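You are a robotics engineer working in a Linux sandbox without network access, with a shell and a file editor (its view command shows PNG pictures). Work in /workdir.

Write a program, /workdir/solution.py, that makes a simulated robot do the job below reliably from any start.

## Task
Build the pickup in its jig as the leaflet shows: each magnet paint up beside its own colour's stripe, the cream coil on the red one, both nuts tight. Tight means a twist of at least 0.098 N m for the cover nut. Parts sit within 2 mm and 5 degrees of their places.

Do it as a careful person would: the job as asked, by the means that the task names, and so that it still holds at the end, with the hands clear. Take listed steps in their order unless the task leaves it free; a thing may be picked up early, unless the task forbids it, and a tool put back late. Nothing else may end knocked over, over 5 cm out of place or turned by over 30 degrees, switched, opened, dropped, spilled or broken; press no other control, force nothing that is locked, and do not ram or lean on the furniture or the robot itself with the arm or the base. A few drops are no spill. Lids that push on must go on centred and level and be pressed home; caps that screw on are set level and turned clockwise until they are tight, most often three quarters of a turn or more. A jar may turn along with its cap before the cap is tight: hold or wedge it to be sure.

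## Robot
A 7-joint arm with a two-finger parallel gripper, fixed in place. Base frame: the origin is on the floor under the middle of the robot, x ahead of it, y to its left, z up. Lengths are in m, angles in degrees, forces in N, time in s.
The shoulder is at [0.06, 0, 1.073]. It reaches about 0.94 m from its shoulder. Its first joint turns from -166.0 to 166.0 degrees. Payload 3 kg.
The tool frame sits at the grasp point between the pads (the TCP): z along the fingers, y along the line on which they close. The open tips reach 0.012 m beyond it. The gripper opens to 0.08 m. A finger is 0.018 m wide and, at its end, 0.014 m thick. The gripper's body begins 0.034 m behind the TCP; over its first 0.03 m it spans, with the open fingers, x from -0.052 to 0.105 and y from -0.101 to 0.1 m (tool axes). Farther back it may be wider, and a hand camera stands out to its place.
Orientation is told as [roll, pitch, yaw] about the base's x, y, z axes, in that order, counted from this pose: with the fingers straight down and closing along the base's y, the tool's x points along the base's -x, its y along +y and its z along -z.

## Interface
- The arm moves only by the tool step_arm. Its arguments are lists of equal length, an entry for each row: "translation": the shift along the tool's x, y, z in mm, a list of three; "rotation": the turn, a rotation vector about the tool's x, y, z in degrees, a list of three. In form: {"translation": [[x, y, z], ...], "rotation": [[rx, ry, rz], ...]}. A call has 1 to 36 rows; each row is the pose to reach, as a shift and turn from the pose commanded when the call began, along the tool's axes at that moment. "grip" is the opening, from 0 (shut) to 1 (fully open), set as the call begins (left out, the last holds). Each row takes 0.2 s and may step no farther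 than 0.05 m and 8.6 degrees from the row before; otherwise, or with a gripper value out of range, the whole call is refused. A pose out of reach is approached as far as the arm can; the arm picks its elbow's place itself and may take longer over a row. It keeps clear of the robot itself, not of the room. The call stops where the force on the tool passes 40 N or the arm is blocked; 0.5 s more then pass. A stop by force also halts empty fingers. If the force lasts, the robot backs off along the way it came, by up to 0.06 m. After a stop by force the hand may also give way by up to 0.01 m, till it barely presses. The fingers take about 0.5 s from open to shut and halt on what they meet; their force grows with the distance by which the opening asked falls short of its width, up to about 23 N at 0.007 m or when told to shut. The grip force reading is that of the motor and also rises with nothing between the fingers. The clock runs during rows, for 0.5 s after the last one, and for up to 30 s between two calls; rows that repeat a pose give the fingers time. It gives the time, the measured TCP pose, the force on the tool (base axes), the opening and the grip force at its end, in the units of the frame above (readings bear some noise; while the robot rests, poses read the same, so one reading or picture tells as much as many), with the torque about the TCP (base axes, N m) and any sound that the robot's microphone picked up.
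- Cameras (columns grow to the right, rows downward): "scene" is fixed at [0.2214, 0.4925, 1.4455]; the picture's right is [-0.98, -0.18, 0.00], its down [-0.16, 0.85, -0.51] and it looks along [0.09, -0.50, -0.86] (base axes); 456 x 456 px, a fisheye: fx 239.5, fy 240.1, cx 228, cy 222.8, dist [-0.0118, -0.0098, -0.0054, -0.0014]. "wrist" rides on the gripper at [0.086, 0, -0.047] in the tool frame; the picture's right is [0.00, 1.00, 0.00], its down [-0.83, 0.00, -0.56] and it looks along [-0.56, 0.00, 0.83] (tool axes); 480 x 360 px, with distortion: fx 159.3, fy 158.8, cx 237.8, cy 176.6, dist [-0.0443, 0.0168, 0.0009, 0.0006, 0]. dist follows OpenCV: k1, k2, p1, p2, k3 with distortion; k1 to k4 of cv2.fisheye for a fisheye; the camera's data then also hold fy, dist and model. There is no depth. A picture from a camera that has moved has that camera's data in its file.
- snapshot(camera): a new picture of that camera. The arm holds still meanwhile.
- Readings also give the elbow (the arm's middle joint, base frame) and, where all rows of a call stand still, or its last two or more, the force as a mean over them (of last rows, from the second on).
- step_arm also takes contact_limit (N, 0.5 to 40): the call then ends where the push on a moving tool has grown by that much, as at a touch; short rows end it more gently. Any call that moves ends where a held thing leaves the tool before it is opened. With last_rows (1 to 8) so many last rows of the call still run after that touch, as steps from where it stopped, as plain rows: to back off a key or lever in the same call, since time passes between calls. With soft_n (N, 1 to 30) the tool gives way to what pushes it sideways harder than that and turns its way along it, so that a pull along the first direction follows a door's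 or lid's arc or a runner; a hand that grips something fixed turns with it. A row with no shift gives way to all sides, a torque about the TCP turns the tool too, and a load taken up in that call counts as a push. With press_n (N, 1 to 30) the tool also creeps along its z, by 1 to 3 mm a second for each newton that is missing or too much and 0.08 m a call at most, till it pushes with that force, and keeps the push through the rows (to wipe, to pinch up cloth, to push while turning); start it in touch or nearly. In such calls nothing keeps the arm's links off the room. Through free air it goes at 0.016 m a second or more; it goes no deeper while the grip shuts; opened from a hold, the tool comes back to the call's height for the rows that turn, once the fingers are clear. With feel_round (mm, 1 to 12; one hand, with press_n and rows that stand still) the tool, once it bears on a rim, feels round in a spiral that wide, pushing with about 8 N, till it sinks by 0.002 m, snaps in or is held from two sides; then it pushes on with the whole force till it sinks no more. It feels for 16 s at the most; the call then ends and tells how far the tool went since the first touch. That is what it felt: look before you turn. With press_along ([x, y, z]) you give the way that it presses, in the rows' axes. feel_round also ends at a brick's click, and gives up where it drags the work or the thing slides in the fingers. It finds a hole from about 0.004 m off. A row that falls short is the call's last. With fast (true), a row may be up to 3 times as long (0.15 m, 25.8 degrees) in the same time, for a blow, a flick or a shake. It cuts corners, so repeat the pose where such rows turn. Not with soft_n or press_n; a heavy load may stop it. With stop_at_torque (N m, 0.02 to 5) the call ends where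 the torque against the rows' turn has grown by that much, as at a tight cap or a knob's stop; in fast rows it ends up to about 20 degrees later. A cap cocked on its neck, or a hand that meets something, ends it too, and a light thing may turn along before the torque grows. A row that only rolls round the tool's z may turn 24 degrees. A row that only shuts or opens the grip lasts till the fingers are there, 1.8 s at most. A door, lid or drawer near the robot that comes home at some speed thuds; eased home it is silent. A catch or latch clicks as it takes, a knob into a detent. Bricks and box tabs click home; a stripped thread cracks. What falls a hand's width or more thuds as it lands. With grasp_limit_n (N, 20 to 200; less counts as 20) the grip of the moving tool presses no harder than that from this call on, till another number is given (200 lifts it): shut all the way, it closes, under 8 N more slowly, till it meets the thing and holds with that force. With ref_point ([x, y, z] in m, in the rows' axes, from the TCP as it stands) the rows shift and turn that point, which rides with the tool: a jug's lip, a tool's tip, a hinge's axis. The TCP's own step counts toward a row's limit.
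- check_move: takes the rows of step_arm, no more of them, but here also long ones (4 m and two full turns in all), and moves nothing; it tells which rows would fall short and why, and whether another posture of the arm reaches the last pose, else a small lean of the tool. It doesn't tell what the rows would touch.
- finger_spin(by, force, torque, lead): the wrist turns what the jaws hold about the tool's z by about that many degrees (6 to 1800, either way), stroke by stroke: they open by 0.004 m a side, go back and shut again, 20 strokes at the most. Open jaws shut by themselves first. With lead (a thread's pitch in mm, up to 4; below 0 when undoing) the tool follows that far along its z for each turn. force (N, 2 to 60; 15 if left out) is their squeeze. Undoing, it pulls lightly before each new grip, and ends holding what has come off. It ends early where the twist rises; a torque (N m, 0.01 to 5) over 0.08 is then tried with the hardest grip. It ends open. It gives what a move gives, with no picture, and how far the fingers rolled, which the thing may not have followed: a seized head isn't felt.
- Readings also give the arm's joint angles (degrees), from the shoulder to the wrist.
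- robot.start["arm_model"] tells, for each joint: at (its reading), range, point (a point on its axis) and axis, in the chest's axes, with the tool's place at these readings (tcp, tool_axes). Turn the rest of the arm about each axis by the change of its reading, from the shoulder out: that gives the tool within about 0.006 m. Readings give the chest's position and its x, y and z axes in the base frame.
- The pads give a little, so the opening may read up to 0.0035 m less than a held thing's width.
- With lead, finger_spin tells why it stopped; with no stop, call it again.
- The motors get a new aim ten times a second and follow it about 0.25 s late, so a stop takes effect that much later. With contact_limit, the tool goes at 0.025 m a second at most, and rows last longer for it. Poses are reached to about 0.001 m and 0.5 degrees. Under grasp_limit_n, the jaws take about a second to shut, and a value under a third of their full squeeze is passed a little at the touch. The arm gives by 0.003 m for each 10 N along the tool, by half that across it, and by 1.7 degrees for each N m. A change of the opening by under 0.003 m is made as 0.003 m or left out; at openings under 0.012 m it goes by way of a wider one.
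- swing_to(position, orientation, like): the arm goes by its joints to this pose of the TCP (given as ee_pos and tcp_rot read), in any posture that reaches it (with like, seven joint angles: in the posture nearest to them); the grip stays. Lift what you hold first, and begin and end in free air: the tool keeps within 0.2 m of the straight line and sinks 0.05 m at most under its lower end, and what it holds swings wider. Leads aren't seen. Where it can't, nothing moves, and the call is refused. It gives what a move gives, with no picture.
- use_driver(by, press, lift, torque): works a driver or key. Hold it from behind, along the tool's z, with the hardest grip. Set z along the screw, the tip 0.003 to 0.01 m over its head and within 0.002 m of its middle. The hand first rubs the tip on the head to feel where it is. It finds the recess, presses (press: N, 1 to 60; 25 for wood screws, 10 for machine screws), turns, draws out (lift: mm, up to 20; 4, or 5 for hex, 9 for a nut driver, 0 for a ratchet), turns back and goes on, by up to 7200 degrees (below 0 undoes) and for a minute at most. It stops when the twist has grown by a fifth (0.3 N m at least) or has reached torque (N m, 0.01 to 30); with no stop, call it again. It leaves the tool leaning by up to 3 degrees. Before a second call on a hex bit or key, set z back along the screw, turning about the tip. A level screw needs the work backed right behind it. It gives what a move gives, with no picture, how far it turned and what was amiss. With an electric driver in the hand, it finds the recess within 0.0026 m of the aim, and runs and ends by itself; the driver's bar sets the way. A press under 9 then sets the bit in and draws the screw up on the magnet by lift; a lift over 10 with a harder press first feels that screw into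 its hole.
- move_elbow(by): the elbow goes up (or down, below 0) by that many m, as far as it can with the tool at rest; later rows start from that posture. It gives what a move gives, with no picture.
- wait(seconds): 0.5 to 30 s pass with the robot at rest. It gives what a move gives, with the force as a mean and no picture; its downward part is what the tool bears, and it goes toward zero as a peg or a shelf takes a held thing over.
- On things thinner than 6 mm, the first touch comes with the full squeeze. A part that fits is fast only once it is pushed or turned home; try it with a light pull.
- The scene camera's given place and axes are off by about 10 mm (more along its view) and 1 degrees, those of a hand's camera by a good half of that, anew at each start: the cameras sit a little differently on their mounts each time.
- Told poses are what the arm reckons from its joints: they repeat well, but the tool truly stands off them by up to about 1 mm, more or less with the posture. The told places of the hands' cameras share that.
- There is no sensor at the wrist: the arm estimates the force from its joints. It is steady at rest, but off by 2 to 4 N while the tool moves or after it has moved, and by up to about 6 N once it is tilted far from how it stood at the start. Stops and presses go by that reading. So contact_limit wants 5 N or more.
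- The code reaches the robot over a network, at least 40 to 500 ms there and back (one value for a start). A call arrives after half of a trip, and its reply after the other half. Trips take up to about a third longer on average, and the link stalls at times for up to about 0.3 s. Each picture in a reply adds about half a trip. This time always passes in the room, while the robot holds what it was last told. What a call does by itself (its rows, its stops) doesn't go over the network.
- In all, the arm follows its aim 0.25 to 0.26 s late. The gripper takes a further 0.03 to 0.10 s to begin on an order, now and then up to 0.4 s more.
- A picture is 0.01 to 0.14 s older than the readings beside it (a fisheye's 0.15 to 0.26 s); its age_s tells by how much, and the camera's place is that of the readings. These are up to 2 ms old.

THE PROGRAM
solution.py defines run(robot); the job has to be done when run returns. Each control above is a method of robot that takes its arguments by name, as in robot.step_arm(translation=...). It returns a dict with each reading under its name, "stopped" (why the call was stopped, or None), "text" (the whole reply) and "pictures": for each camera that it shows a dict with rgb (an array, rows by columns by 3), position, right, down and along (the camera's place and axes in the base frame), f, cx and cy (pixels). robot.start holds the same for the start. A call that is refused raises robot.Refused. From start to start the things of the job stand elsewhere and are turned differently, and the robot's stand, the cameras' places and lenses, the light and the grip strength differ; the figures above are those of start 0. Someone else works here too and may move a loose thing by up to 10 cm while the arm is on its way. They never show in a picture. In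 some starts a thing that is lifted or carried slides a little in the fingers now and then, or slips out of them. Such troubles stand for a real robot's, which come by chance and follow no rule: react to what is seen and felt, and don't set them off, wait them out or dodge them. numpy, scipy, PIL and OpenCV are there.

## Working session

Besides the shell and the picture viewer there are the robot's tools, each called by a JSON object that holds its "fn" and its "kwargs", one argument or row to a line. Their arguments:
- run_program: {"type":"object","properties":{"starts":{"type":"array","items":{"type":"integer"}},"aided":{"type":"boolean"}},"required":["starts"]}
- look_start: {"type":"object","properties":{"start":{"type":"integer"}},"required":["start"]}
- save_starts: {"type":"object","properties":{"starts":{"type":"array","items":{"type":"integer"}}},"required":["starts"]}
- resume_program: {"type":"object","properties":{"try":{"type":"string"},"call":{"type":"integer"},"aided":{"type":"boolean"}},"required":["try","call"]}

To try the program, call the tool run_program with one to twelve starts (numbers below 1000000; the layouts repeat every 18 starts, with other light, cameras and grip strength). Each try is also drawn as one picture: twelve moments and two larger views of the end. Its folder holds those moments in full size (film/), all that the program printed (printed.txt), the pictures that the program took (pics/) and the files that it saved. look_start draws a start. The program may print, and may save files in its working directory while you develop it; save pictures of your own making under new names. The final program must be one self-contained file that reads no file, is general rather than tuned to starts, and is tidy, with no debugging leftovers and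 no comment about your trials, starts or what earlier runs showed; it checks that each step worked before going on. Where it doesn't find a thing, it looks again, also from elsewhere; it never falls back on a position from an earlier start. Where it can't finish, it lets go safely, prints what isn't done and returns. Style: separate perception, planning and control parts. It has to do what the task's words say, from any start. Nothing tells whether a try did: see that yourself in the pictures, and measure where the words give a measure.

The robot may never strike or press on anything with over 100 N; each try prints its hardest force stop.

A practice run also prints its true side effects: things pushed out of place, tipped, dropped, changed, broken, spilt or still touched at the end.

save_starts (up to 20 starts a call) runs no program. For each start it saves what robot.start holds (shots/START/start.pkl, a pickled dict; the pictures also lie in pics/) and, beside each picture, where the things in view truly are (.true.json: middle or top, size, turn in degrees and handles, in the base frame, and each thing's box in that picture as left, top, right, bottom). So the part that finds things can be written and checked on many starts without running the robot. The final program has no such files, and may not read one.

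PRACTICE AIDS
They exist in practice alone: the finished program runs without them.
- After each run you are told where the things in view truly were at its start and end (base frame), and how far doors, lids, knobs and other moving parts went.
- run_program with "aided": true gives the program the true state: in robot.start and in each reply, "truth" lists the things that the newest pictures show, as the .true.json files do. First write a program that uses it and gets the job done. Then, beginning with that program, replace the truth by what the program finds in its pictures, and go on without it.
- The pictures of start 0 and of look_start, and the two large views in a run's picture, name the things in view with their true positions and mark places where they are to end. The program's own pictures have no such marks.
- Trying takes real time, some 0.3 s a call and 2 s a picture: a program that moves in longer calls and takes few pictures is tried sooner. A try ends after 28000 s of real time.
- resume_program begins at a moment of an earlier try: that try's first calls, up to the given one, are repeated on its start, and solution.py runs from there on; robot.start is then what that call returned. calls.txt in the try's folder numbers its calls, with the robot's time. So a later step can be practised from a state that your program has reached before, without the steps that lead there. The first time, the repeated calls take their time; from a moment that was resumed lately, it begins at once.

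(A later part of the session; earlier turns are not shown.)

```bash
cd /workdir; cat src/p9_job.py
```

```text
# ======================================================================================
# Control: getting to know the bench
# ======================================================================================

HIGH_Z = BENCH_Z + 0.31
OPEN_HAND = Hand(FULL_GAP / MM)

# Tool poses round the jig that show the camera's mount: ahead and aside (m), height (m), turn and lean.
CALIBRATION_LOOKS = [(0, 0, 0.14, 0, 0), (0.05, 0, 0.085, 0, 22), (0.03, 0, 0.06, 0, 0), (-0.005, 0, 0.085, 0, -22),
                     (0.05, 0, 0.065, -90, 0), (0.02, 0, 0.1, -45, 0), (0.02, 0, 0.1, 45, 0), (0.05, 0, 0.065, 90, 0),
                     (0, 0.12, 0.145, 0, 0), (0, -0.1, 0.145, 0, 0)]
# Tool places in the bench's frame from which all of the bench is seen.
SURVEY_LOOKS = ([(x, y, 0.157) for x, way in ((-0.34, 1), (-0.14, -1), (0.06, 1), (0.25, -1))
                 for y in (-0.15, -0.01, 0.12)[::way]]
                + [(0.25, -0.15, 0.3), (0.44, -0.1, 0.3), (0.42, 0.2, 0.3), (0.25, 0.15, 0.3), (0.05, 0.04, 0.3)])
# Camera places in the bench's frame from which the work in the jig is checked.
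WORK_LOOKS = [(0.09, -0.05, 0.175), (-0.03, -0.05, 0.175), (-0.03, 0.05, 0.175), (0.09, 0.05, 0.175)]


class Scout:
    """Takes the hand camera round, and keeps what is known of the bench."""

    def __init__(self, robot):
        self.arm = Arm(robot)
        self.built = []
        self.phantoms = []    # finds that a closer look didn't bear out
        self.jig = self.survey = self.planner = self.record = None

    def travel(self, target):
        route = target and self.planner.route(self.arm.pose, target, Hand(self.arm.gap, load=self.arm.load))
        if not route:
            raise Setback("there is no free way for the hand")
        self.arm.go(route)

    def straighten_arm(self):
        """Brings elbow and wrist back to the working posture, from which they drift as the tool turns."""
        arm, bench = self.arm, self.planner.bench
        home = Pose.tool(bench.at([0, -0.05, 0.157]), bench.yaw + 90)
        with suppress(Setback):
            self.travel(home)
        arm.rise(HIGH_Z)
        arm.reach_out(home.at_height(HIGH_Z))
        arm.move(home)

    def find_jig(self):
        arm, tried = self.arm, []
        guesses = spot_jig(arm.snapshot()) + spot_jig(arm.snapshot("scene"))
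        for _ in range(8):
            guesses = [(score, pose) for score, pose in guesses if 0.3 < flat_distance(pose.p, SHOULDER) < 0.85
                       and all(flat_distance(pose.p, place) > 0.1 for place in tried)]
            tried.append(max(guesses, key=lambda guess: guess[0])[1].p if guesses
                         else SHOULDER + 0.6 * heading(45 * len(tried)))
            way = bearing(tried[-1] - SHOULDER)
            arm.reach_out(Pose.tool(tried[-1] - 0.1 * heading(way), way).at_height(HIGH_Z))
            arm.set_gap(FULL_GAP / MM)
            view = arm.look()
            seen = spot_jig(view)
            score, jig, met = max(((score, *stripes_in(view, pose, (10, 10, 10, 0, 0, 5))) for score, pose in seen),
                                  key=lambda fit: fit[0] + fit[2])
            if met > 0.5 and score + met > 1.05:
                return jig.at_height(JIG_Z)
            guesses += seen
        raise Setback("the jig isn't to be seen")

    def measure_jig(self):
        arm, jig = self.arm, self.find_jig()
        ahead, views, readings = bench_frame(jig).yaw + 90, [], []
        arm.move(Pose.tool(jig.p, ahead).at_height(HIGH_Z))
        for forward, aside, height, spin, lean in CALIBRATION_LOOKS:
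            place = jig.p + forward * heading(ahead + spin) + aside * heading(ahead + 90) + height * UP
            views.append(arm.look_from(Pose.tool(place, ahead + spin, lean)))
            readings.append(arm.reply["ee_pos"])
        mount, jig, agreeing = calibrate(views, readings, jig)
        if agreeing < len(views) - 3:
            raise Setback("the pictures of the jig don't agree")
        arm.remount(mount)
        self.jig = jig

    def look_over_bench(self, wanted):
        """Surveys the bench for the wanted kinds of parts; gives the views of the bench and of the jig."""
        bench = bench_frame(self.jig)
        if self.planner:
            self.straighten_arm()
        views = [self.arm.look_from(Pose.tool(bench.at(place), bench.yaw + 90)) for place in SURVEY_LOOKS]
        work_views = self.look_over_work()
        self.survey = Survey(views + work_views, self.jig, self.built, wanted, self.phantoms, self.survey)
        self.planner = Planner(self.survey, self.arm.snags)
        self.record = self.record or Record(work_views, self.strays())
        return views, work_views

    def look_over_work(self):
        """Views of the jig from the same four places each time, so that they can be compared."""
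        arm, bench = self.arm, bench_frame(self.jig)
        tool = Pose.tool(np.zeros(3), bench.yaw + 180, 25)
        looks = [tool.shifted(bench.at(place) - tool.at(CAMERA_AT)) for place in WORK_LOOKS]
        if self.planner:
            self.travel(reachable(looks[0], 12 * MM))
        return [arm.look_from(look) for look in looks]

    def anchor(self, views):
        return [anchored(view, self.jig) for view in views]

    def look_round(self, place):
        """Views from above, on all sides of a place."""
        views = []
        for way in range(0, 360, 60):
            if look := self.planner.overlook(place + 0.07 * heading(way), self.planner.bench.yaw + 180, 0.16):
                self.travel(look)
                views.append(self.arm.look())
        return views

    def strays(self):
        """The loose parts on the jig."""
        return [thing for thing in self.survey.loose if (np.abs(self.jig.local(thing.pose.p))[:2] < JIG.half[:2]).all()]

    def inspect(self, thing, earlier=()):
        """Takes a picture and updates the thing's pose from it; a thing that isn't there is forgotten."""
        views = [*earlier, self.arm.look()]
        pose, shown = recognise(thing, views)
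        if shown < (0.62 if thing.kind in (NUT, COVER) and not earlier else 0.35 if thing.kind.small else 0.45):
            self.forget(thing)
            raise Missing(f"the {thing.kind.name} isn't where it was seen")
        thing.pose = pose
        return views

    def forget(self, thing):
        self.survey.things.remove(thing)
        self.phantoms.append(thing)

    def visit(self, thing):
        """Looks at a thing from close above it."""
        if abs(self.arm.reply["joint angles"][2]) > 30:
            self.straighten_arm()
        yaw = self.planner.bench.yaw + 90
        if grasp := self.planner.any_grasp(thing):
            yaw = (thing.pose @ grasp).yaw
        self.travel(self.planner.viewpoint(thing, yaw))
        views = self.inspect(thing)
        if thing.kind in COILS:
            self.travel(self.planner.overlook(thing.pose.p, yaw, 0.12))
            views = self.inspect(thing, views)
            if rounder_ahead(thing, views[-1]) < 0:
                thing.pose = thing.pose @ Pose.level([0, 0, 0], 180)
        return views

    def search(self, kind, place, seats=()):
        """Looks for a fallen part round the pose that it is thought to have, and on the jig."""
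        sheet = Sheet(Pose(place.p).at_height(BENCH_Z), 0.2, 0.2, MM)
        views = self.look_round(sheet.frame.p)
        work_views = self.look_over_work() if flat_distance(place.p, self.jig.p) < 0.24 else []
        return Search(kind, self.survey, sheet, views, work_views, self.record).find(seats, place.R[:, 2])


# ======================================================================================
# Control: handling the parts
# ======================================================================================

class Handler(Scout):
    """Takes parts up and sets them down."""

    def take(self, thing, grasp, views):
        """Shuts the fingers on a thing and leaves it standing."""
        handling = HANDLING[thing.kind]
        over = max(thing.top - (thing.pose @ grasp).p[2] + TIP, 0) + 14 * MM
        self.travel(self.planner.above(thing.pose @ grasp, OPEN_HAND, over))
        self.inspect(thing, views)
        try:
            tool = self.arm.grip(thing.pose @ grasp, handling.opening, handling.widths, thing.kind.name)
        except Setback:
            if self.arm.gap < 2:
                self.forget(thing)
            raise
        self.survey.things.remove(thing)
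        return tool

    def lift(self, load):
        self.arm.load = load
        self.arm.move(self.arm.pose.lifted(12 * MM), step=4 * MM)

    def pick(self, thing, grasp, views):
        self.lift(Thing(thing.kind, centred(self.take(thing, grasp, views).inverse() @ thing.pose, thing.kind)))

    def let_go(self, opening):
        self.arm.set_gap(opening)
        self.withdraw()

    def withdraw(self):
        """Draws the hand up, and then opens it fully."""
        self.arm.move(self.planner.above(self.arm.pose, OPEN_HAND, 30 * MM), step=0.01)
        self.arm.set_gap(FULL_GAP / MM)

    def set_down(self, tool, kind=None):
        """Sets the load on the bare bench, where it is then of the given kind."""
        arm, load = self.arm, self.arm.load
        self.travel(tool and tool.lifted(12 * MM))
        arm.look()
        ended = arm.lower(tool.lifted(-0.5 * MM), 6).tool
        if ended.p[2] > tool.p[2] + 12 * MM:
            raise Setback("something is in the way on the bench")
        held = ended @ load.pose
        foot = Pose.level(held.at(load.kind.half[2] * UP), held.yaw).at_height(BENCH_Z)
        self.survey.things.append(Thing(kind or load.kind, foot, 3.0))
        self.let_go(arm.gap + 12)

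    def slide(self, rest, target):
        """Slides the magnet rest along the bench by one of its rails."""
        arm, views = self.arm, self.visit(rest)
        grasp = target and self.planner.any_grasp(rest, bound_for=target)
        if not grasp:
            raise Setback("the magnet rest can't be slid")
        self.take(rest, grasp, views)
        start = arm.pose
        end = start.shifted(target.p - rest.pose.p)
        way = [pose.lifted(2 * MM) for pose in (start, *line(start, end, 4 * MM))]
        arm.follow(way + [end], contact_limit=20)
        for thing in [*riders(rest, self.survey.loose), rest]:
            thing.pose = thing.pose.shifted((arm.pose.p - start.p) * (1, 1, 0))
        self.survey.things.append(rest)
        self.let_go(HANDLING[REST].opening)

    def hover(self, tool, depth=0.0):
        """Comes to rest over a pose whose fingertips lie `depth` under a part's top."""
        self.travel(self.planner.above(tool, OPEN_HAND, depth + 26 * MM))
        self.arm.look()

    def touch(self, tool):
        """Lowers the shut fingertips onto something; tells how far over the given pose they meet it."""
        self.hover(tool)
        self.arm.set_gap(0)
        return self.arm.lower(tool.lifted(-2.5 * MM), 6).tool.p[2] - tool.p[2] - TOUCH

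    def feel(self, thing):
        """How far the middle of a thing's top lies over where it should, as the fingertips have it."""
        high = self.touch(self.planner.probe(thing))
        self.withdraw()
        return high

    def gauge_height(self):
        """Takes the fingertips' true height from a touch on the bare jig."""
        high = self.feel(*self.survey.of_kind(JIG))
        if high > 4 * MM:
            raise Setback("the fingertips meet something on the jig")
        self.arm.remount(replace(self.arm.mount, told_at=self.arm.mount.told_at - high * UP))

    def stroke(self, tool, shift, step):
        """Presses the shut fingertips on what is under a pose, and draws them along."""
        arm = self.arm
        self.touch(tool)
        arm.follow(line(arm.pose, arm.pose.shifted(shift), step), press_n=7, press_along=(-UP @ arm.pose.R).tolist())
        arm.pose = arm.reading()
        self.withdraw()

    def drag(self, fallen):
        """Draws a fallen part along under the fingertips; gives the place where it then is."""
        shift = self.planner.way_out(fallen)
        tool = self.planner.drag(fallen, shift)
        if not tool:
            raise Setback(f"the hand can't get at the {fallen.kind.name}")
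        self.stroke(tool, shift, 2 * MM)
        return fallen.middle.shifted(shift)

    def lift_off(self, fallen, sequel=lambda fallen: True, tipping=False):
        """Brings a fallen part to a free spot that suits the sequel, or else a little way on; gives its new place."""
        grasp = self.planner.rough_grasp(fallen, tipping)
        if not grasp:
            return self.drag(fallen)
        tool, width, opening = grasp
        self.hover(tool, fallen.skin[:, 2].max() + TIP - tool.p[2])
        tool = self.arm.grip(tool, opening, (min(width, fallen.kind.half.min() / MM), opening), fallen.kind.name)
        self.lift(self.planner.rough_load(fallen, tool, tipping))
        middle = (tool @ self.arm.load.pose).inverse() @ fallen.middle
        self.set_down(self.planner.put_down(self.arm.load, fallen.middle.p,
                                            lambda thing: sequel(Fallen(fallen.kind, thing.pose @ middle))))
        return self.survey.things.pop().pose @ middle

    def tip(self, fallen):
        """Lets a nut go at such a slant that it falls a quarter turn nearer to the right way up."""
        def can_tip(nut):
            return self.planner.rough_grasp(nut, tipping=True)

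        return self.lift_off(fallen, tipping=True) if can_tip(fallen) else self.lift_off(fallen, can_tip)

    def topple(self, fallen):
        """Tips over a part that stands on its edge, as one does a book; gives the place where it then is."""
        plan = self.planner.topple(fallen)
        if not plan:
            return self.lift_off(fallen, self.planner.topple)
        tool, shift = plan
        self.arm.snags.append(tool)    # should it stay standing, it is tried another way
        self.stroke(tool, shift, MM)
        return Pose(fallen.middle.p + shift / 2)

    def turn_over(self, fallen):
        """Lets a part that lies upside down fall end over end; gives the place where it then is."""
        arm, handling, poses = self.arm, HANDLING[fallen.kind], self.planner.somersault(fallen)
        if not poses:
            return self.lift_off(fallen, self.planner.somersault)
        self.hover(poses[0])
        arm.grip(poses[0], handling.opening, handling.widths, fallen.kind.name)
        arm.go(poses)
        arm.set_gap(handling.width + 23)
        arm.move(arm.pose.lifted(0.75 * fallen.kind.size[0] * MM), step=5 * MM)
        arm.move(Pose(arm.pose.p, poses[0].R))
        arm.set_gap(FULL_GAP / MM)
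        return Pose(2 * poses[-1].p - fallen.middle.p)


# ======================================================================================
# Control: the job
# ======================================================================================

class Job(Handler):
    """Works through the leaflet's steps, and takes up again after each setback."""

    PATIENCE = 20    # setbacks in a row

    def __init__(self, robot):
        super().__init__(robot)
        self.todo = list(BUILD)
        self.slack = []          # the seats of nuts that are screwed down but weren't felt to be tight
        self.rest_home = None    # where the magnet rest stood, while it is slid away from there

    # ---- getting a part into the fingers

    def seat_for(self, thing):
        return next(seat for seat in self.todo if seat.kind is thing.kind.part)

    def next_grasp(self, thing):
        """The grasp that brings a part on its way: into its seat or, for a lying pole, onto its foot."""
        if thing.kind is LYING_POLE:
            return self.planner.scoop(thing)
        seat = self.seat_for(thing)
        return self.planner.fitting_grasp(thing, seat, self.jig @ Pose.level(np.array(seat.at) * MM))

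    def move_aside(self, thing, views=None):
        """Takes a part to a free spot, if possible one from which it can go on in one move."""
        views = views or self.visit(thing)
        grasp = self.planner.any_grasp(thing)
        if not grasp:
            return self.make_room(thing)
        self.pick(thing, grasp, views)
        self.set_down(self.planner.put_down(self.arm.load, thing.pose.p, self.next_grasp))

    def make_room(self, thing):
        rests = [rest for rest in self.survey.of_kind(REST) if riders(rest, [thing])]
        if blocker := self.planner.blocker(thing):
            self.move_aside(blocker)
        elif rests:
            self.rest_home = self.rest_home or rests[0].pose
            self.slide(rests[0], self.planner.slide(rests[0]))
        else:
            self.survey.things.remove(thing)
            self.retrieve(thing.kind.part, self.lift_off(Fallen.like(thing)))

    def clear_jig(self):
        for _ in range(12):
            if strays := self.strays():
                self.move_aside(max(strays, key=lambda thing: (bool(self.planner.any_grasp(thing)), thing.belief)))
        if self.record.strays and not self.built:
            self.record = Record(self.look_over_work(), self.strays())

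    def choose(self, kind):
        """The loose part of a kind that is surest and easiest to take."""
        things = [thing for thing in self.survey.loose if thing.kind.part is kind]
        if not things:
            raise Missing(f"no {kind.name} is to be seen")
        things = [thing for thing in things if thing.belief > Survey.CERTAIN] or things
        things.sort(key=lambda thing: (thing.kind is LYING_POLE, -thing.belief))
        return next((thing for thing in things if self.next_grasp(thing)), things[0])

    def fetch(self, seat):
        """Ends with a part for the seat in the fingers, held so that it can go in."""
        for _ in range(6):
            thing = self.choose(seat.kind)
            views = self.visit(thing)
            grasp = self.next_grasp(thing)
            if not grasp:
                self.move_aside(thing, views)
                continue
            self.pick(thing, grasp, views)
            if thing.kind is seat.kind:
                return
            self.set_down(self.planner.stand_up(self.arm.load, thing.pose.p), POLE)
        raise Setback(f"the {seat.kind.name} can't be taken as its seat needs")

    # ---- putting it in

    def place_of(self, seat):
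        """The seat's pose, reckoned from the part that takes it."""
        place = (self.built[0].pose if self.built else self.jig) @ Pose.level(np.array(seat.at) * MM)
        if seat.kind is POLE:
            coils = [thing.pose for thing in self.built if thing.kind in COILS]
            return min(coils, key=lambda coil: flat_distance(coil.p, place.p)) @ Pose.level([seat.at[0] * MM, 0, 0])
        return place

    def insert(self, seat):
        arm = self.arm
        tool = self.planner.tool_at(self.place_of(seat), seat.kind, arm.load.pose.inverse())
        self.travel(tool.lifted(seat.hover * MM))
        view = arm.look()
        tool = tool.shifted((view.tool.p - anchored(view, self.jig).tool.p) * (1, 1, 0))
        ended = arm.lower(tool.lifted(seat.release * MM), 12 if seat.kind is POLE else 8).tool
        highest = tool.p[2] + (max(seat.release, 0) + {POLE: 3, NUT: 7}.get(seat.kind, 2)) * MM
        if ended.p[2] > highest:
            ended = arm.feel_in().tool
        if ended.p[2] > highest:
            raise Setback(f"the {seat.kind.name} stops short of its seat")
        if seat.kind is NUT:
            self.fasten(seat, tool, caught=ended.p[2] > tool.p[2] + 2 * MM)
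        else:
            self.let_go(seat.opening)

    def fasten(self, seat, tool, caught):
        """Tightens the nut on its stud; one whose thread doesn't take is upside down, and comes off to be turned."""
        tight = caught and self.arm.screw(tool, seat.opening)
        self.let_go(seat.opening)
        if caught and not tight and self.feels_seated(seat):
            self.slack.append(seat)
        elif not tight:
            place = self.tip(Fallen(NUT, self.place_of(seat).lifted(NUT.half[2]) @ OVERTURNED))
            raise Astray("the nut's thread didn't take", NUT, place)

    def feels_seated(self, seat):
        """Whether the fingertips meet the part at the height that it has in its seat."""
        return abs(self.feel(Thing(seat.kind, self.place_of(seat)))) < 1.9 * MM

    def tick_off(self, seat, views):
        """Enters a part as built, and measures the parts that take the next ones."""
        self.todo.remove(seat)
        self.built.append(Thing(seat.kind, self.place_of(seat)))
        self.survey.things.append(self.built[-1])
        if seat.kind is POLE and self.lacking(Survey.CERTAIN):    # a lost pole may be lying on the work
            self.record.strays.append(copy(self.built[-1]))
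        else:
            self.record = Record(views, self.strays())
        takers = {POLE: [BASEPLATE], COVER: [], NUT: []}.get(seat.kind, [BASEPLATE, *COILS])
        views = self.anchor(views)
        for thing in self.built:
            if thing.kind in takers:
                thing.pose = seated_pose(thing, views) or thing.pose

    def do_step(self):
        seat = self.todo[0]
        self.clear_jig()
        if not self.built:
            self.gauge_height()
        self.fetch(seat)
        self.insert(seat)
        place = self.place_of(seat)
        if not self.feels_seated(seat):
            raise Astray(f"the {seat.kind.name} isn't felt in its seat", seat.kind, place)
        views = self.look_over_work()
        if not seat.kind.small and not seated_pose(Thing(seat.kind, place), self.anchor(views)):
            raise Astray(f"the {seat.kind.name} isn't seen in its seat", seat.kind, place)
        self.tick_off(seat, views)

    # ---- after a setback

    def open_seats(self, kind):
        """The seats whose turn it is, if they are for that kind; a nut can't drop into its seat."""
        return [seat for seat in self.todo if seat.kind is kind is self.todo[0].kind and kind is not NUT]

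    def retrieve(self, kind, place):
        """Finds a part near a place and, unless it is in a seat, gets it to lie properly on the bench."""
        for _ in range(6):
            seats = self.open_seats(kind)
            fallen = self.search(kind, place, [self.place_of(seat) for seat in seats])
            if not fallen:
                return
            self.survey.discard_under(fallen.skin)
            seat = next((seat for seat in seats if fallen.is_at(self.place_of(seat))), None)
            if seat and self.feels_seated(seat):
                return self.tick_off(seat, self.look_over_work())
            if not fallen.on_bench:
                place = self.lift_off(fallen)
            elif kind is NUT and (fallen.lie == "sideways" or fallen.upside_down):
                place = self.tip(fallen)
            elif kind is not POLE and fallen.lie == "sideways":
                place = self.topple(fallen)
            elif fallen.upside_down:
                place = self.turn_over(fallen)
            else:
                self.survey.things.append(fallen.thing())
                with suppress(Missing):
                    return self.visit(self.survey.things[-1])
                place = self.lift_off(fallen)

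    def lacking(self, belief=0.0):
        """The kinds of which fewer parts are known, with such belief, than are still needed."""
        known = [thing.kind.part for thing in self.survey.loose if thing.belief > belief]
        needed = [seat.kind for seat in self.todo]
        return [kind for kind in dict.fromkeys(needed) if known.count(kind) < needed.count(kind)]

    def take_stock(self):
        """Surveys the bench, and searches all of it for the parts that the survey lacks."""
        views, work_views = self.look_over_bench([seat.kind for seat in self.todo])
        for kind in self.lacking(Survey.CERTAIN):
            seats = [self.place_of(seat) for seat in self.open_seats(kind)]
            if fallen := Search(kind, self.survey, self.survey.sheet, views, work_views, self.record).find(seats):
                self.retrieve(kind, fallen.middle)

    def free_hand(self, cramped=False):
        """Gets the fingers empty, open and clear of the parts."""
        arm = self.arm
        if not self.planner:
            return
        if not arm.load:
            arm.set_gap(max(arm.gap + 6, 20))
        if cramped:
            self.straighten_arm()
        if arm.load:
            arm.move(arm.pose.lifted(0.02), step=5 * MM)
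            self.set_down(self.planner.put_down(arm.load, arm.pose.p))
        else:
            self.withdraw()

    def recover(self, setback):
        """Gets hand and bench back into a known state."""
        if isinstance(setback, Missing) and not self.lacking():
            return
        self.free_hand(isinstance(setback, Cramped))
        if not self.jig:
            self.measure_jig()
        if isinstance(setback, Astray):
            self.retrieve(setback.kind.part, setback.place)
        for seat in self.open_seats(POLE)[:1]:    # a pole that has dropped into a hole hardly shows
            if self.feels_seated(seat):
                self.tick_off(seat, self.look_over_work())
        self.take_stock()

    # ---- the whole job

    def put_rest_back(self):
        if self.rest_home and not any(seat.kind in MAGNETS for seat in self.todo):
            for rest in self.survey.of_kind(REST):
                self.slide(rest, self.rest_home)
                self.rest_home = None

    def leave(self):
        """Lets go of anything that is still held, on what is under it, and takes the hand clear."""
        arm = self.arm
        with suppress(Setback, arm.robot.Refused):
            self.free_hand()
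        with suppress(Setback, arm.robot.Refused):
            if arm.load:
                arm.lower(arm.pose.lifted(BENCH_Z - arm.pose.at(arm.load.pose.p)[2]), 6)
                arm.set_gap(arm.gap + 12)
        arm.rise(HIGH_Z)

    def run(self):
        setback, in_a_row = Setback("nothing is known yet"), 0
        while self.todo and in_a_row < self.PATIENCE:
            try:
                if setback:
                    self.recover(setback)
                else:
                    self.put_rest_back()
                setback = None
                if self.todo:
                    self.do_step()
                in_a_row = 0
            except (Setback, self.arm.robot.Refused, ValueError) as trouble:    # the last: a fit with nothing to fit
                print("Setback:", trouble)
                setback, in_a_row = trouble, in_a_row + 1
        self.leave()
        self.report()

    def report(self):
        undone = [f"fitting a {seat.kind.name}" for seat in self.todo] + ["tightening a nut" for _ in self.slack]
        if self.rest_home:
            undone.append("putting the magnet rest back")
        print("Not done: " + ", ".join(undone) if undone else "The pickup is built.")


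def run(robot):
    Job(robot).run()
```

```bash
cd /workdir; cat src/p6_lost.py; cat src/p8_arm.py
```

```text
# ======================================================================================
# Perception: a part that has fallen, and may lie any way up and on anything
# ======================================================================================

BARE, WOODEN, WORK, UNKNOWN = range(4)
# Surfaces of one colour: how far their tint strays, and how surely it rules out a part, which may mirror the wood.
PLAINS = [(BARE, 0.1, 1.0), (WOODEN, 0.15, 0.4)]
OVERTURNED = Pose(np.zeros(3), turn("x", 180))
SIDED = (*MAGNETS, COVER, NUT)    # the kinds that can lie flat and yet be upside down


@dataclass
class Fallen:
    kind: Kind
    middle: Pose    # its z axis points out of what is thought to be its top

    @staticmethod
    def like(thing):
        """The same for a part that is known."""
        middle = thing.pose.lifted(thing.kind.half[2])
        if thing.kind is LYING_POLE:
            middle = Pose(middle.p, middle.R @ turn("y", 90))
        return Fallen(thing.kind.part, middle)

    @property
    def skin(self):
        return self.middle.at(self.kind.skin()[0])

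    @property
    def lie(self):
        """One of "upright", "sideways" and "askew"."""
        slopes = np.degrees(np.arccos(np.minimum(np.abs(self.middle.R[2]), 1)))
        leeway = 25 if self.kind.small else 10
        if slopes[2] < leeway:
            return "upright"
        return "sideways" if (slopes[2] > 90 - leeway if self.kind.round else slopes[1] < leeway) else "askew"

    @property
    def on_bench(self):
        height = self.kind.half[2 if self.lie == "upright" else 1]
        return self.lie != "askew" and self.middle.p[2] < BENCH_Z + height + 3 * MM

    @property
    def upside_down(self):
        return self.kind in SIDED and self.middle.R[2, 2] < 0

    @property
    def yaw(self):
        """The heading of its length."""
        return bearing(self.middle.R[:, 2 if self.kind.round else 0])

    def is_at(self, seat):
        """Whether it may have dropped into a seat; of a pole in its hole too little shows to tell how it stands."""
        off = flat_distance(self.middle.p, seat.p)
        if self.kind.small:
            return off < 6 * MM
        level = self.lie == "upright" and not self.upside_down
        return level and off < 2.5 * MM and abs(wrap(self.yaw - seat.yaw, 180)) < 4

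    def thing(self):
        """The level part that stands for it."""
        kind = LYING_POLE if self.kind is POLE and self.lie != "upright" else self.kind
        foot = BENCH_Z if self.on_bench else self.skin[:, 2].min()
        return Thing(kind, Pose.level(self.middle.p, self.yaw).at_height(foot), 3.0)


@dataclass
class Record:
    """Views of the jig from a time when the work was in order, and the parts that have come or may have gone since."""
    views: list
    strays: list


class Witness:
    """One view's evidence on a sheet: 1 where it shows something that shouldn't be there, -1 where it doesn't."""

    def __init__(self, view, earlier, sheet, heights, labels):
        self.view, self.sheet, self.eye = view, sheet, view.camera.p
        self.foot = sheet.index(self.eye)
        self.depth, label = self.cast(heights, labels)
        colours, seen = sheet.lay(view)
        tint = tint_of(cv2.GaussianBlur(colours, (0, 0), 0.7))
        seen &= np.linalg.norm(sheet.points - self.eye, axis=-1) < 0.36
        self.evidence = np.zeros(seen.shape, np.float32)
        for plain, leeway, denial in PLAINS:
            cells = seen & sheet.shrunk(label == plain, 2 * MM)
            if cells.any():
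                stray = np.linalg.norm((tint[cells] - np.median(tint[cells], 0))[:, 1:], axis=1)
                self.evidence[cells] = (1 + denial) * ramp(stray, leeway, 2 * leeway) - denial
        if earlier:
            cells = seen & ~sheet.shrunk(label != WORK, 2 * MM) & sheet.shrunk(label != UNKNOWN, 2 * MM)
            before = tint_of(cv2.GaussianBlur(sheet.lay(earlier)[0], (0, 0), 0.7))
            jostled = np.clip(tint, cv2.erode(before, sheet.disc(2 * MM)), cv2.dilate(before, sheet.disc(2 * MM)))
            self.evidence[cells] = sum(ramp(np.linalg.norm((tint - was)[cells] * (1, 2, 2), axis=1), 0.1, 0.3)
                                       for was in (before, jostled)) - 1
        self.evidence = np.pad(cv2.GaussianBlur(self.evidence, (0, 0), 1.0)[1:-1, 1:-1], 1)    # none beyond the sheet

    def nearness(self, z):
        return (self.eye[2] - z) / (self.eye[2] - BENCH_Z)

    def cast(self, heights, labels):
        """The height and label at which each line of sight first meets something known."""
        depth, label = np.full(heights.shape, BENCH_Z), labels.copy()
        for z in BENCH_Z + np.r_[1.5:50:1.5, 55:140:10] * MM:
            scale = self.nearness(z)
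            zoom, flags = np.c_[scale * np.eye(2), (1 - scale) * self.foot], cv2.INTER_NEAREST | cv2.WARP_INVERSE_MAP
            there, what = (cv2.warpAffine(layer, zoom, heights.shape[::-1], flags=flags) for layer in (heights, labels))
            depth[there >= z], label[there >= z] = z, what[there >= z]
        return depth, label

    def says(self, points):
        """The evidence for each point; none where it would be hidden."""
        cells = self.sheet.cells(self.foot + (self.sheet.index(points) - self.foot) / self.nearness(points[..., 2:]))
        return self.evidence[cells] * (points[..., 2] > self.depth[cells] - 1.5 * MM)


class Search:
    """Fits a part's body to all that the views show beyond what is known to be there."""

    def __init__(self, kind, survey, sheet, views, work_views, record):
        self.kind, self.sheet = kind, sheet
        ground = survey.ground[survey.sheet.cells(survey.sheet.index(sheet.points))].astype(np.float32)
        walls = cv2.dilate(ground * (ground > BENCH_Z + 30 * MM), sheet.disc(12 * MM))
        self.heights = np.maximum(ground, walls)
        labels = np.where(np.abs(self.heights - BENCH_Z) < MM, BARE, UNKNOWN).astype(np.uint8)
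        fixtures = {JIG: WORK, HOLDER: WOODEN, REST: WOODEN}
        # What the survey took for a small loose part may be a bit of the fallen one.
        doubtful = [thing for thing in survey.loose
                    if thing.kind.small and not (kind.small and thing.belief > Survey.CERTAIN)]
        for thing in record.strays + [thing for thing in survey.things if thing not in doubtful]:
            label = WORK if thing in survey.built else fixtures.get(thing.kind, UNKNOWN)
            for cells, top in thing.plan(sheet):
                cells &= self.heights < top
                self.heights[cells], labels[cells] = top, label
        self.floor = np.maximum(self.heights, BENCH_Z) + (walls > 0)    # nothing comes to rest on the walls
        pairs = [(view, None) for view in views] + list(zip(work_views, record.views))
        self.witnesses = [witness for witness in (Witness(*pair, sheet, self.heights, labels) for pair in pairs)
                          if witness.evidence.any()]

    def shown(self, skin, middles, axes):
        """For each placement, the areas (mm2) of its outlines that the views bear out, and that they speak of."""
        points, normals = (np.einsum("hij,nj->hni", axes, vectors).astype(np.float32) for vectors in skin)
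        points += middles[:, None]
        borne, spoken = 0.0, 1.0
        for witness in self.witnesses:
            towards = witness.eye - middles
            towards /= np.linalg.norm(towards, axis=1, keepdims=True)
            areas = np.maximum(np.einsum("hni,hi->hn", normals, towards), 0)
            evidence = witness.says(points) * areas
            borne, spoken = borne + evidence.sum(1), spoken + np.abs(evidence).sum(1)
        return borne, spoken

    def rate(self, middles, axes):
        """High where the body fills what is shown and stands free of the rest."""
        body, grown = (self.shown(self.kind.skin(by), middles, axes)[0] for by in (0.0, 3.0))
        return 1.4 * body - 0.4 * grown

    def resting(self, middles, axes):
        """The middles at the heights at which the bodies bear on what is under them."""
        points = np.einsum("hij,nj->hni", axes, self.kind.skin(-1.5)[0])
        under = self.floor[self.sheet.cells(self.sheet.index(points + middles[:, None]))]
        return np.c_[middles[:, :2], (under - points[..., 2]).max(1) + 1.5 * MM]

    def seeds(self):
        """Rough placements (middles, axes), the likeliest first."""
        kind, points = self.kind, np.dstack([self.sheet.points[..., :2], self.floor])
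        votes = np.max([sum(witness.says(points + rise * MM * UP) for witness in self.witnesses)
                        for rise in (5, 14)], 0)
        votes = cv2.GaussianBlur(votes.astype(np.float32), (0, 0), 0.6 * kind.half[1] / self.sheet.cell)
        spots = [points[spot] for _, spot in self.sheet.peaks(votes, 40, 0.8 * kind.half[1])]
        ways = [turn("xz", (roll, yaw)) for roll in (0, 90) for yaw in range(0, 180, 30 if kind.round else 12)]
        middles, axes = map(np.array, zip(*product(spots, ways)))
        middles = self.resting(middles, axes)
        order = np.argsort(-self.shown(kind.skin(), middles, axes)[0])
        return middles[order], axes[order]

    def refine(self, start, level):
        """Climbs from a placement to the best one near it, tipping it or not; gives its rating and the placement."""
        chance, best, middle, axes, sunk = np.random.default_rng(0), -np.inf, start.p, start.R, 0.0
        half = self.kind.half
        reach = half[1:].max() / 2
        swing = reach / half[[1, 0, 0]].clip(half[2])
        for spread in np.geomspace(1, 0.1, 12):
            steps = spread * chance.normal(size=(50, 6)) * (chance.random((50, 6)) < 0.6)
            if level:
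                tried = Rotation.from_rotvec(steps[:, 5:] * swing[2] * UP).as_matrix() @ axes
                sinks = np.zeros(len(steps))
            else:
                tried = axes @ Rotation.from_rotvec(steps[:, 3:] * swing).as_matrix()
                sinks = sunk + steps[:, 2] * reach / 2
            middles = self.resting(middle + steps[:, :3] * reach, tried) - sinks[:, None] * UP
            ratings = self.rate(middles, tried) - 15 * np.abs(sinks) / MM
            if ratings[k := ratings.argmax()] > best:
                best, middle, axes, sunk = ratings[k], middles[k], tried[k], sinks[k]
        return best, Pose(middle, axes)

    def find(self, seats=(), top=UP):
        """The part as it lies, or None; it may have dropped into one of the seats, and its top may face as given."""
        kind, starts = self.kind, []
        for start in map(Pose, *self.seeds()):
            if len(starts) < 4 and all(flat_distance(start.p, other.p) > 2 * kind.half[1]
                                       or abs(start.R[:, 2] @ other.R[:, 2]) < 0.6 for other in starts):
                starts.append(start)
        level = [self.refine(start, True) for start in starts]
        tipped = [self.refine(start, False) for _, start in level]
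        seated = [(self.rate(place.p[None], place.R[None])[0], place)
                  for place in (seat.lifted(kind.half[2]) for seat in seats)]
        options = [(favour * rating, rating, pose) for favour, found in ((1.15, seated), (1.1, level), (1, tipped))
                   for rating, pose in found]
        _, rating, middle = max(options, key=lambda option: option[0])
        (borne,), (spoken,) = self.shown(kind.skin(), middle.p[None], middle.R[None])
        least = 3.5 * kind.half[0] * kind.half[1] / MM ** 2
        if borne < least or (rating < borne if kind.small else borne < 0.25 * spoken):
            return None
        if kind is NUT:
            middle = self.nut_by_edges(middle)
        return Fallen(kind, max(middle, middle @ OVERTURNED, key=lambda way: (self.topness(way), way.R[:, 2] @ top)))

    def nut_by_edges(self, middle):
        """A nut's pose from its rims and hole, as its bulk is much the same whichever way up it is."""
        views = nearest_views([witness.view for witness in self.witnesses], middle.p, 5)
        ways = np.array([middle.R, np.eye(3)] + [turn("xz", (90, yaw)) for yaw in range(0, 180, 30)])
        starts = map(Pose, self.resting(np.tile(middle.p, (len(ways), 1)), ways), ways)
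        pose, met = max((fit_pose(views, tumbled_nut_outline, start, (3, 3, 3, 20, 20, 0)) for start in starts),
                        key=lambda fit: fit[1])
        return pose if met > 0.45 else middle

    def topness(self, middle):
        """How well the +z face passes for a magnet's paint or the cover's top; middling where that doesn't show."""
        kind = self.kind
        face = middle.at([(x, 0, kind.half[2]) for x in np.linspace(-0.03, 0.03, 7)])
        views = [witness.view for witness in self.witnesses if witness.view.sees(face).all()
                 and middle.local(witness.eye)[2] > 0.2 * np.linalg.norm(witness.eye - middle.p)]
        if views and kind in MAGNETS:
            tints = [tint_of(view.sample(view.project(face[None]))) - view.bench_tint for view in views]
            return materials_of(np.vstack(tints))["red" if kind is RED_MAGNET else "blue"].mean()
        if views and kind is COVER and Fallen(kind, middle).on_bench:
            foot = middle @ Pose(-kind.half[2] * UP)
            return fit_pose(nearest_views(views, middle.p, 4), kind.outline, foot, (3, 3, 1, 2, 2, 3))[1] ** 2
        return 0.4
# ======================================================================================
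# Control: the arm
# ======================================================================================

class Setback(Exception):
    """A step didn't go as planned; the message tells what was seen or felt."""


class Missing(Setback):
    """A part isn't where it was last seen."""


class Cramped(Setback):
    """The arm can't follow, as it has wound itself to the end of a joint."""


class Astray(Setback):
    """A part isn't in the fingers or in its seat, but somewhere near the pose `place`."""

    def __init__(self, message, kind, place):
        super().__init__(message)
        self.kind, self.place = kind, place


class Arm:
    """Moves the tool through poses given in the frame that the hand camera's readings define."""

    def __init__(self, robot):
        self.robot = robot
        self.reply = robot.start
        self.mount = Mount()
        self.load = None    # the part in the fingers, in the tool's frame
        self.load_gap = 0.0
        self.snags = []     # poses that the tool didn't get to, or at which it didn't get its part
        self.offset = np.zeros(3)    # from the tool's reading to its place as the hand camera's data have it
        self.pose = self.reading()   # where the tool is told to be

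    def reading(self):
        return Pose(self.reply["ee_pos"] + self.offset, turn("xyz", self.reply["tcp_rot"]) @ FINGERS_DOWN)

    @property
    def gap(self):
        """The fingers' opening in mm."""
        return self.reply["finger_gap"] / MM

    def snapshot(self, camera="wrist"):
        picture = self.robot.snapshot(camera=camera)["pictures"][camera]
        return View(picture, self.mount, self.gap * MM) if camera == "wrist" else View(picture)

    def look(self):
        """A picture from rest in free air; it also tells how far the tool stands off its aim."""
        view = self.snapshot()
        self.offset = view.tool.p - self.reply["ee_pos"]
        self.pose = self.pose.towards(view.tool, 0.5 if self.is_at(self.pose, 1.2, 0.8) else 0.8)
        return view

    def remount(self, mount):
        self.mount = mount
        self.look()
        self.pose = self.reading()

    def look_from(self, pose):
        self.move(reachable(pose, 12 * MM))
        return self.look()

    def follow(self, poses, **options):
        """Runs rows through the poses; False if the arm stopped on the way or fell short."""
        poses = [self.pose, *map(reachable, poses)]
        poses = [pose for start, end in zip(poses, poses[1:]) for pose in line(start, end, 0.045)]
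        for first in range(0, len(poses), 36):
            aims = poses[first:first + 36]
            rows = [self.pose.inverse() @ aim for aim in aims]
            self.reply = self.robot.step_arm(
                translation=[(row.p / MM).tolist() for row in rows],
                rotation=[Rotation.from_matrix(row.R).as_rotvec(degrees=True).tolist() for row in rows], **options)
            short = "out of reach" in self.reply["text"] and not self.is_at(aims[-1], 8, 3)
            arrived = not self.reply["stopped"] and not short
            self.pose = aims[-1] if arrived and self.is_at(aims[-1], 4, 1.5) else self.reading()
            self.check_load()
            if not arrived:
                return False
        return True

    def is_at(self, aim, millimetres, degrees):
        return np.linalg.norm(self.reading().p - aim.p) < millimetres * MM and self.reading().angle_to(aim) < degrees

    def check_load(self):
        if self.load and (self.gap < self.load_gap - 4 or "left the tool" in (self.reply["stopped"] or "")):
            load, self.load = self.load, None
            raise Astray(f"the {load.kind.name} has slipped from the fingers", load.kind, self.pose @ load.pose)

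    def go(self, poses, **options):
        if not self.follow(poses + poses[-1:], **options):
            self.snags.append(poses[-1])
            raise Setback(self.reply["stopped"]) if self.reply["stopped"] else Cramped("the arm fell short of its aim")

    def move(self, target, step=0.03, **options):
        self.go(line(self.pose, target, step), **options)

    def rise(self, height):
        """Takes the tool straight up; a cramped arm gets there only bit by bit."""
        for _ in range(30):
            if self.follow(line(self.pose, self.pose.at_height(height))) or self.reply["stopped"]:
                return

    def set_gap(self, gap):
        self.load = None
        self.follow([self.pose] * 3, grip=min(1.0, gap * MM / FULL_GAP))

    def grip(self, tool, opening, widths, name):
        """Goes down round a part and shuts the fingers on it; gives the tool's pose as it then is."""
        self.follow([tool.at_height(self.pose.p[2])] * 3, grip=opening * MM / FULL_GAP)
        if self.lower(tool).tool.p[2] > tool.p[2] + 2 * MM:
            self.snags += [tool, tool @ Pose.level([0, 0, 0], 180)]
            raise Setback(f"the fingers met something over the {name}")
        self.set_gap(0)
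        if not widths[0] < self.gap < widths[1]:
            self.snags.append(tool)
            raise Setback(f"the fingers shut to {self.gap:.0f} mm on the {name}")
        self.load_gap = self.gap
        return self.snapshot().tool

    def lower(self, target, limit=8):
        """Goes slowly down to the target or to a touch, and gives the view from where it ends."""
        above = target.at_height(self.pose.p[2])
        if not self.follow(line(self.pose, above) + line(above, target, 3 * MM) + [target], contact_limit=limit):
            self.pose = target.at_height(self.pose.p[2])
        return self.snapshot()

    def feel_in(self):
        """Feels round with what the fingers hold till it sinks into or onto its place; gives the view from there."""
        self.follow([self.pose] * 3, press_n=6, feel_round=3)
        self.pose = self.reading()
        return self.snapshot()

    def spin_down(self, turns):
        """Runs the nut between the fingers down its stud, by at least so many turns or till it keeps resisting."""
        wrist, rolled, resisted = self.reply["joint angles"][6], 0, 0
        while rolled < 360 * turns and resisted < 2:
            self.reply = self.robot.finger_spin(by=720, force=15, torque=1.5 * NUT_TORQUE, lead=NUT_PITCH)
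            self.pose = self.reading()
            if "nothing" in self.reply["text"]:
                raise Astray("the nut has left the fingers", NUT, Pose(self.pose.p))
            rolled += self.reply["fingers rolled"]
            resisted = resisted + 1 if self.reply["fingers rolled"] < 700 else 0
        self.roll(wrist - self.reply["joint angles"][6])

    def roll(self, angle, **options):
        """Turns the tool about its own axis, clockwise as seen from behind."""
        angles = np.linspace(0, angle, int(abs(angle) / 8) + 2)[1:]
        return self.follow([self.pose @ Pose.level([0, 0, 0], by) for by in angles], **options)

    def wring(self, start, opening, **options):
        """One tightening stroke with the hardest grip; gives how far the hand has turned."""
        self.move(start)
        self.set_gap(0)
        if abs(self.gap - HANDLING[NUT].width) > 1.5:
            raise Astray("there is no nut on the stud", NUT, Pose(start.p))
        self.roll(90, **options)
        turned = start.angle_to(self.pose)
        self.set_gap(opening)
        return turned

    def screw(self, seated, opening):
        """Screws a nut on till the pads slide round it; True if it then bears more than the torque asked, twice."""
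        start, self.load = self.pose.at_height(seated.p[2]), None
        for turns in (NUT_TURNS, 1, 1, 1):
            self.spin_down(turns)
            for _ in range(2):
                self.wring(start, opening)
            if all(self.wring(start, opening, stop_at_torque=1.12 * NUT_TORQUE) < 40 for _ in range(2)):
                return True
            self.move(start)
        return False

    def swing(self, pose, joints):
        """Goes by the joints to a pose, in the posture nearest to `joints`; False where there is no such way."""
        angles = Rotation.from_matrix(pose.R @ FINGERS_DOWN).as_euler("xyz", degrees=True)
        try:
            self.reply = self.robot.swing_to(position=pose.p.tolist(), orientation=angles.tolist(),
                                             like=[float(angle) for angle in joints])
        except self.robot.Refused:
            return False
        self.pose = self.reading()
        return not self.reply["stopped"]

    def pose_at(self, joints):
        model = self.robot.start["arm_model"]
        pose = Pose(np.array(model["tcp"], float), np.array(model["tool_axes"], float).T)
        for at, point, axis, angle in reversed(list(zip(model["at"], model["point"], model["axis"], joints))):
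            spin = Rotation.from_rotvec(np.array(axis) / np.linalg.norm(axis) * (angle - at), degrees=True).as_matrix()
            pose = Pose(np.array(point) - spin @ point, spin) @ pose
        return pose.lifted(SHOULDER[2])

    def reach_out(self, target):
        """Takes the working posture, elbow up, at a pose high over the bench; if need be by way of standing tall."""
        way = bearing(target.p - SHOULDER)
        posture = np.array([way, 0, 0, 125, 0, 60, 0])
        if self.swing(target, posture):
            return
        folded = np.array(self.reply["joint angles"], float)
        postures = [folded, np.r_[folded[:3], 50, folded[4:]], np.array([way, -10, 0, 50, 0, 90, 0]), posture]
        for (before, after), share in product(zip(postures, postures[1:]), (1 / 3, 2 / 3, 1)):
            joints = before + (after - before) * share
            self.swing(self.pose_at(joints), joints)
        if not self.swing(target, posture):
            raise Setback("the arm finds no way over the bench")
```

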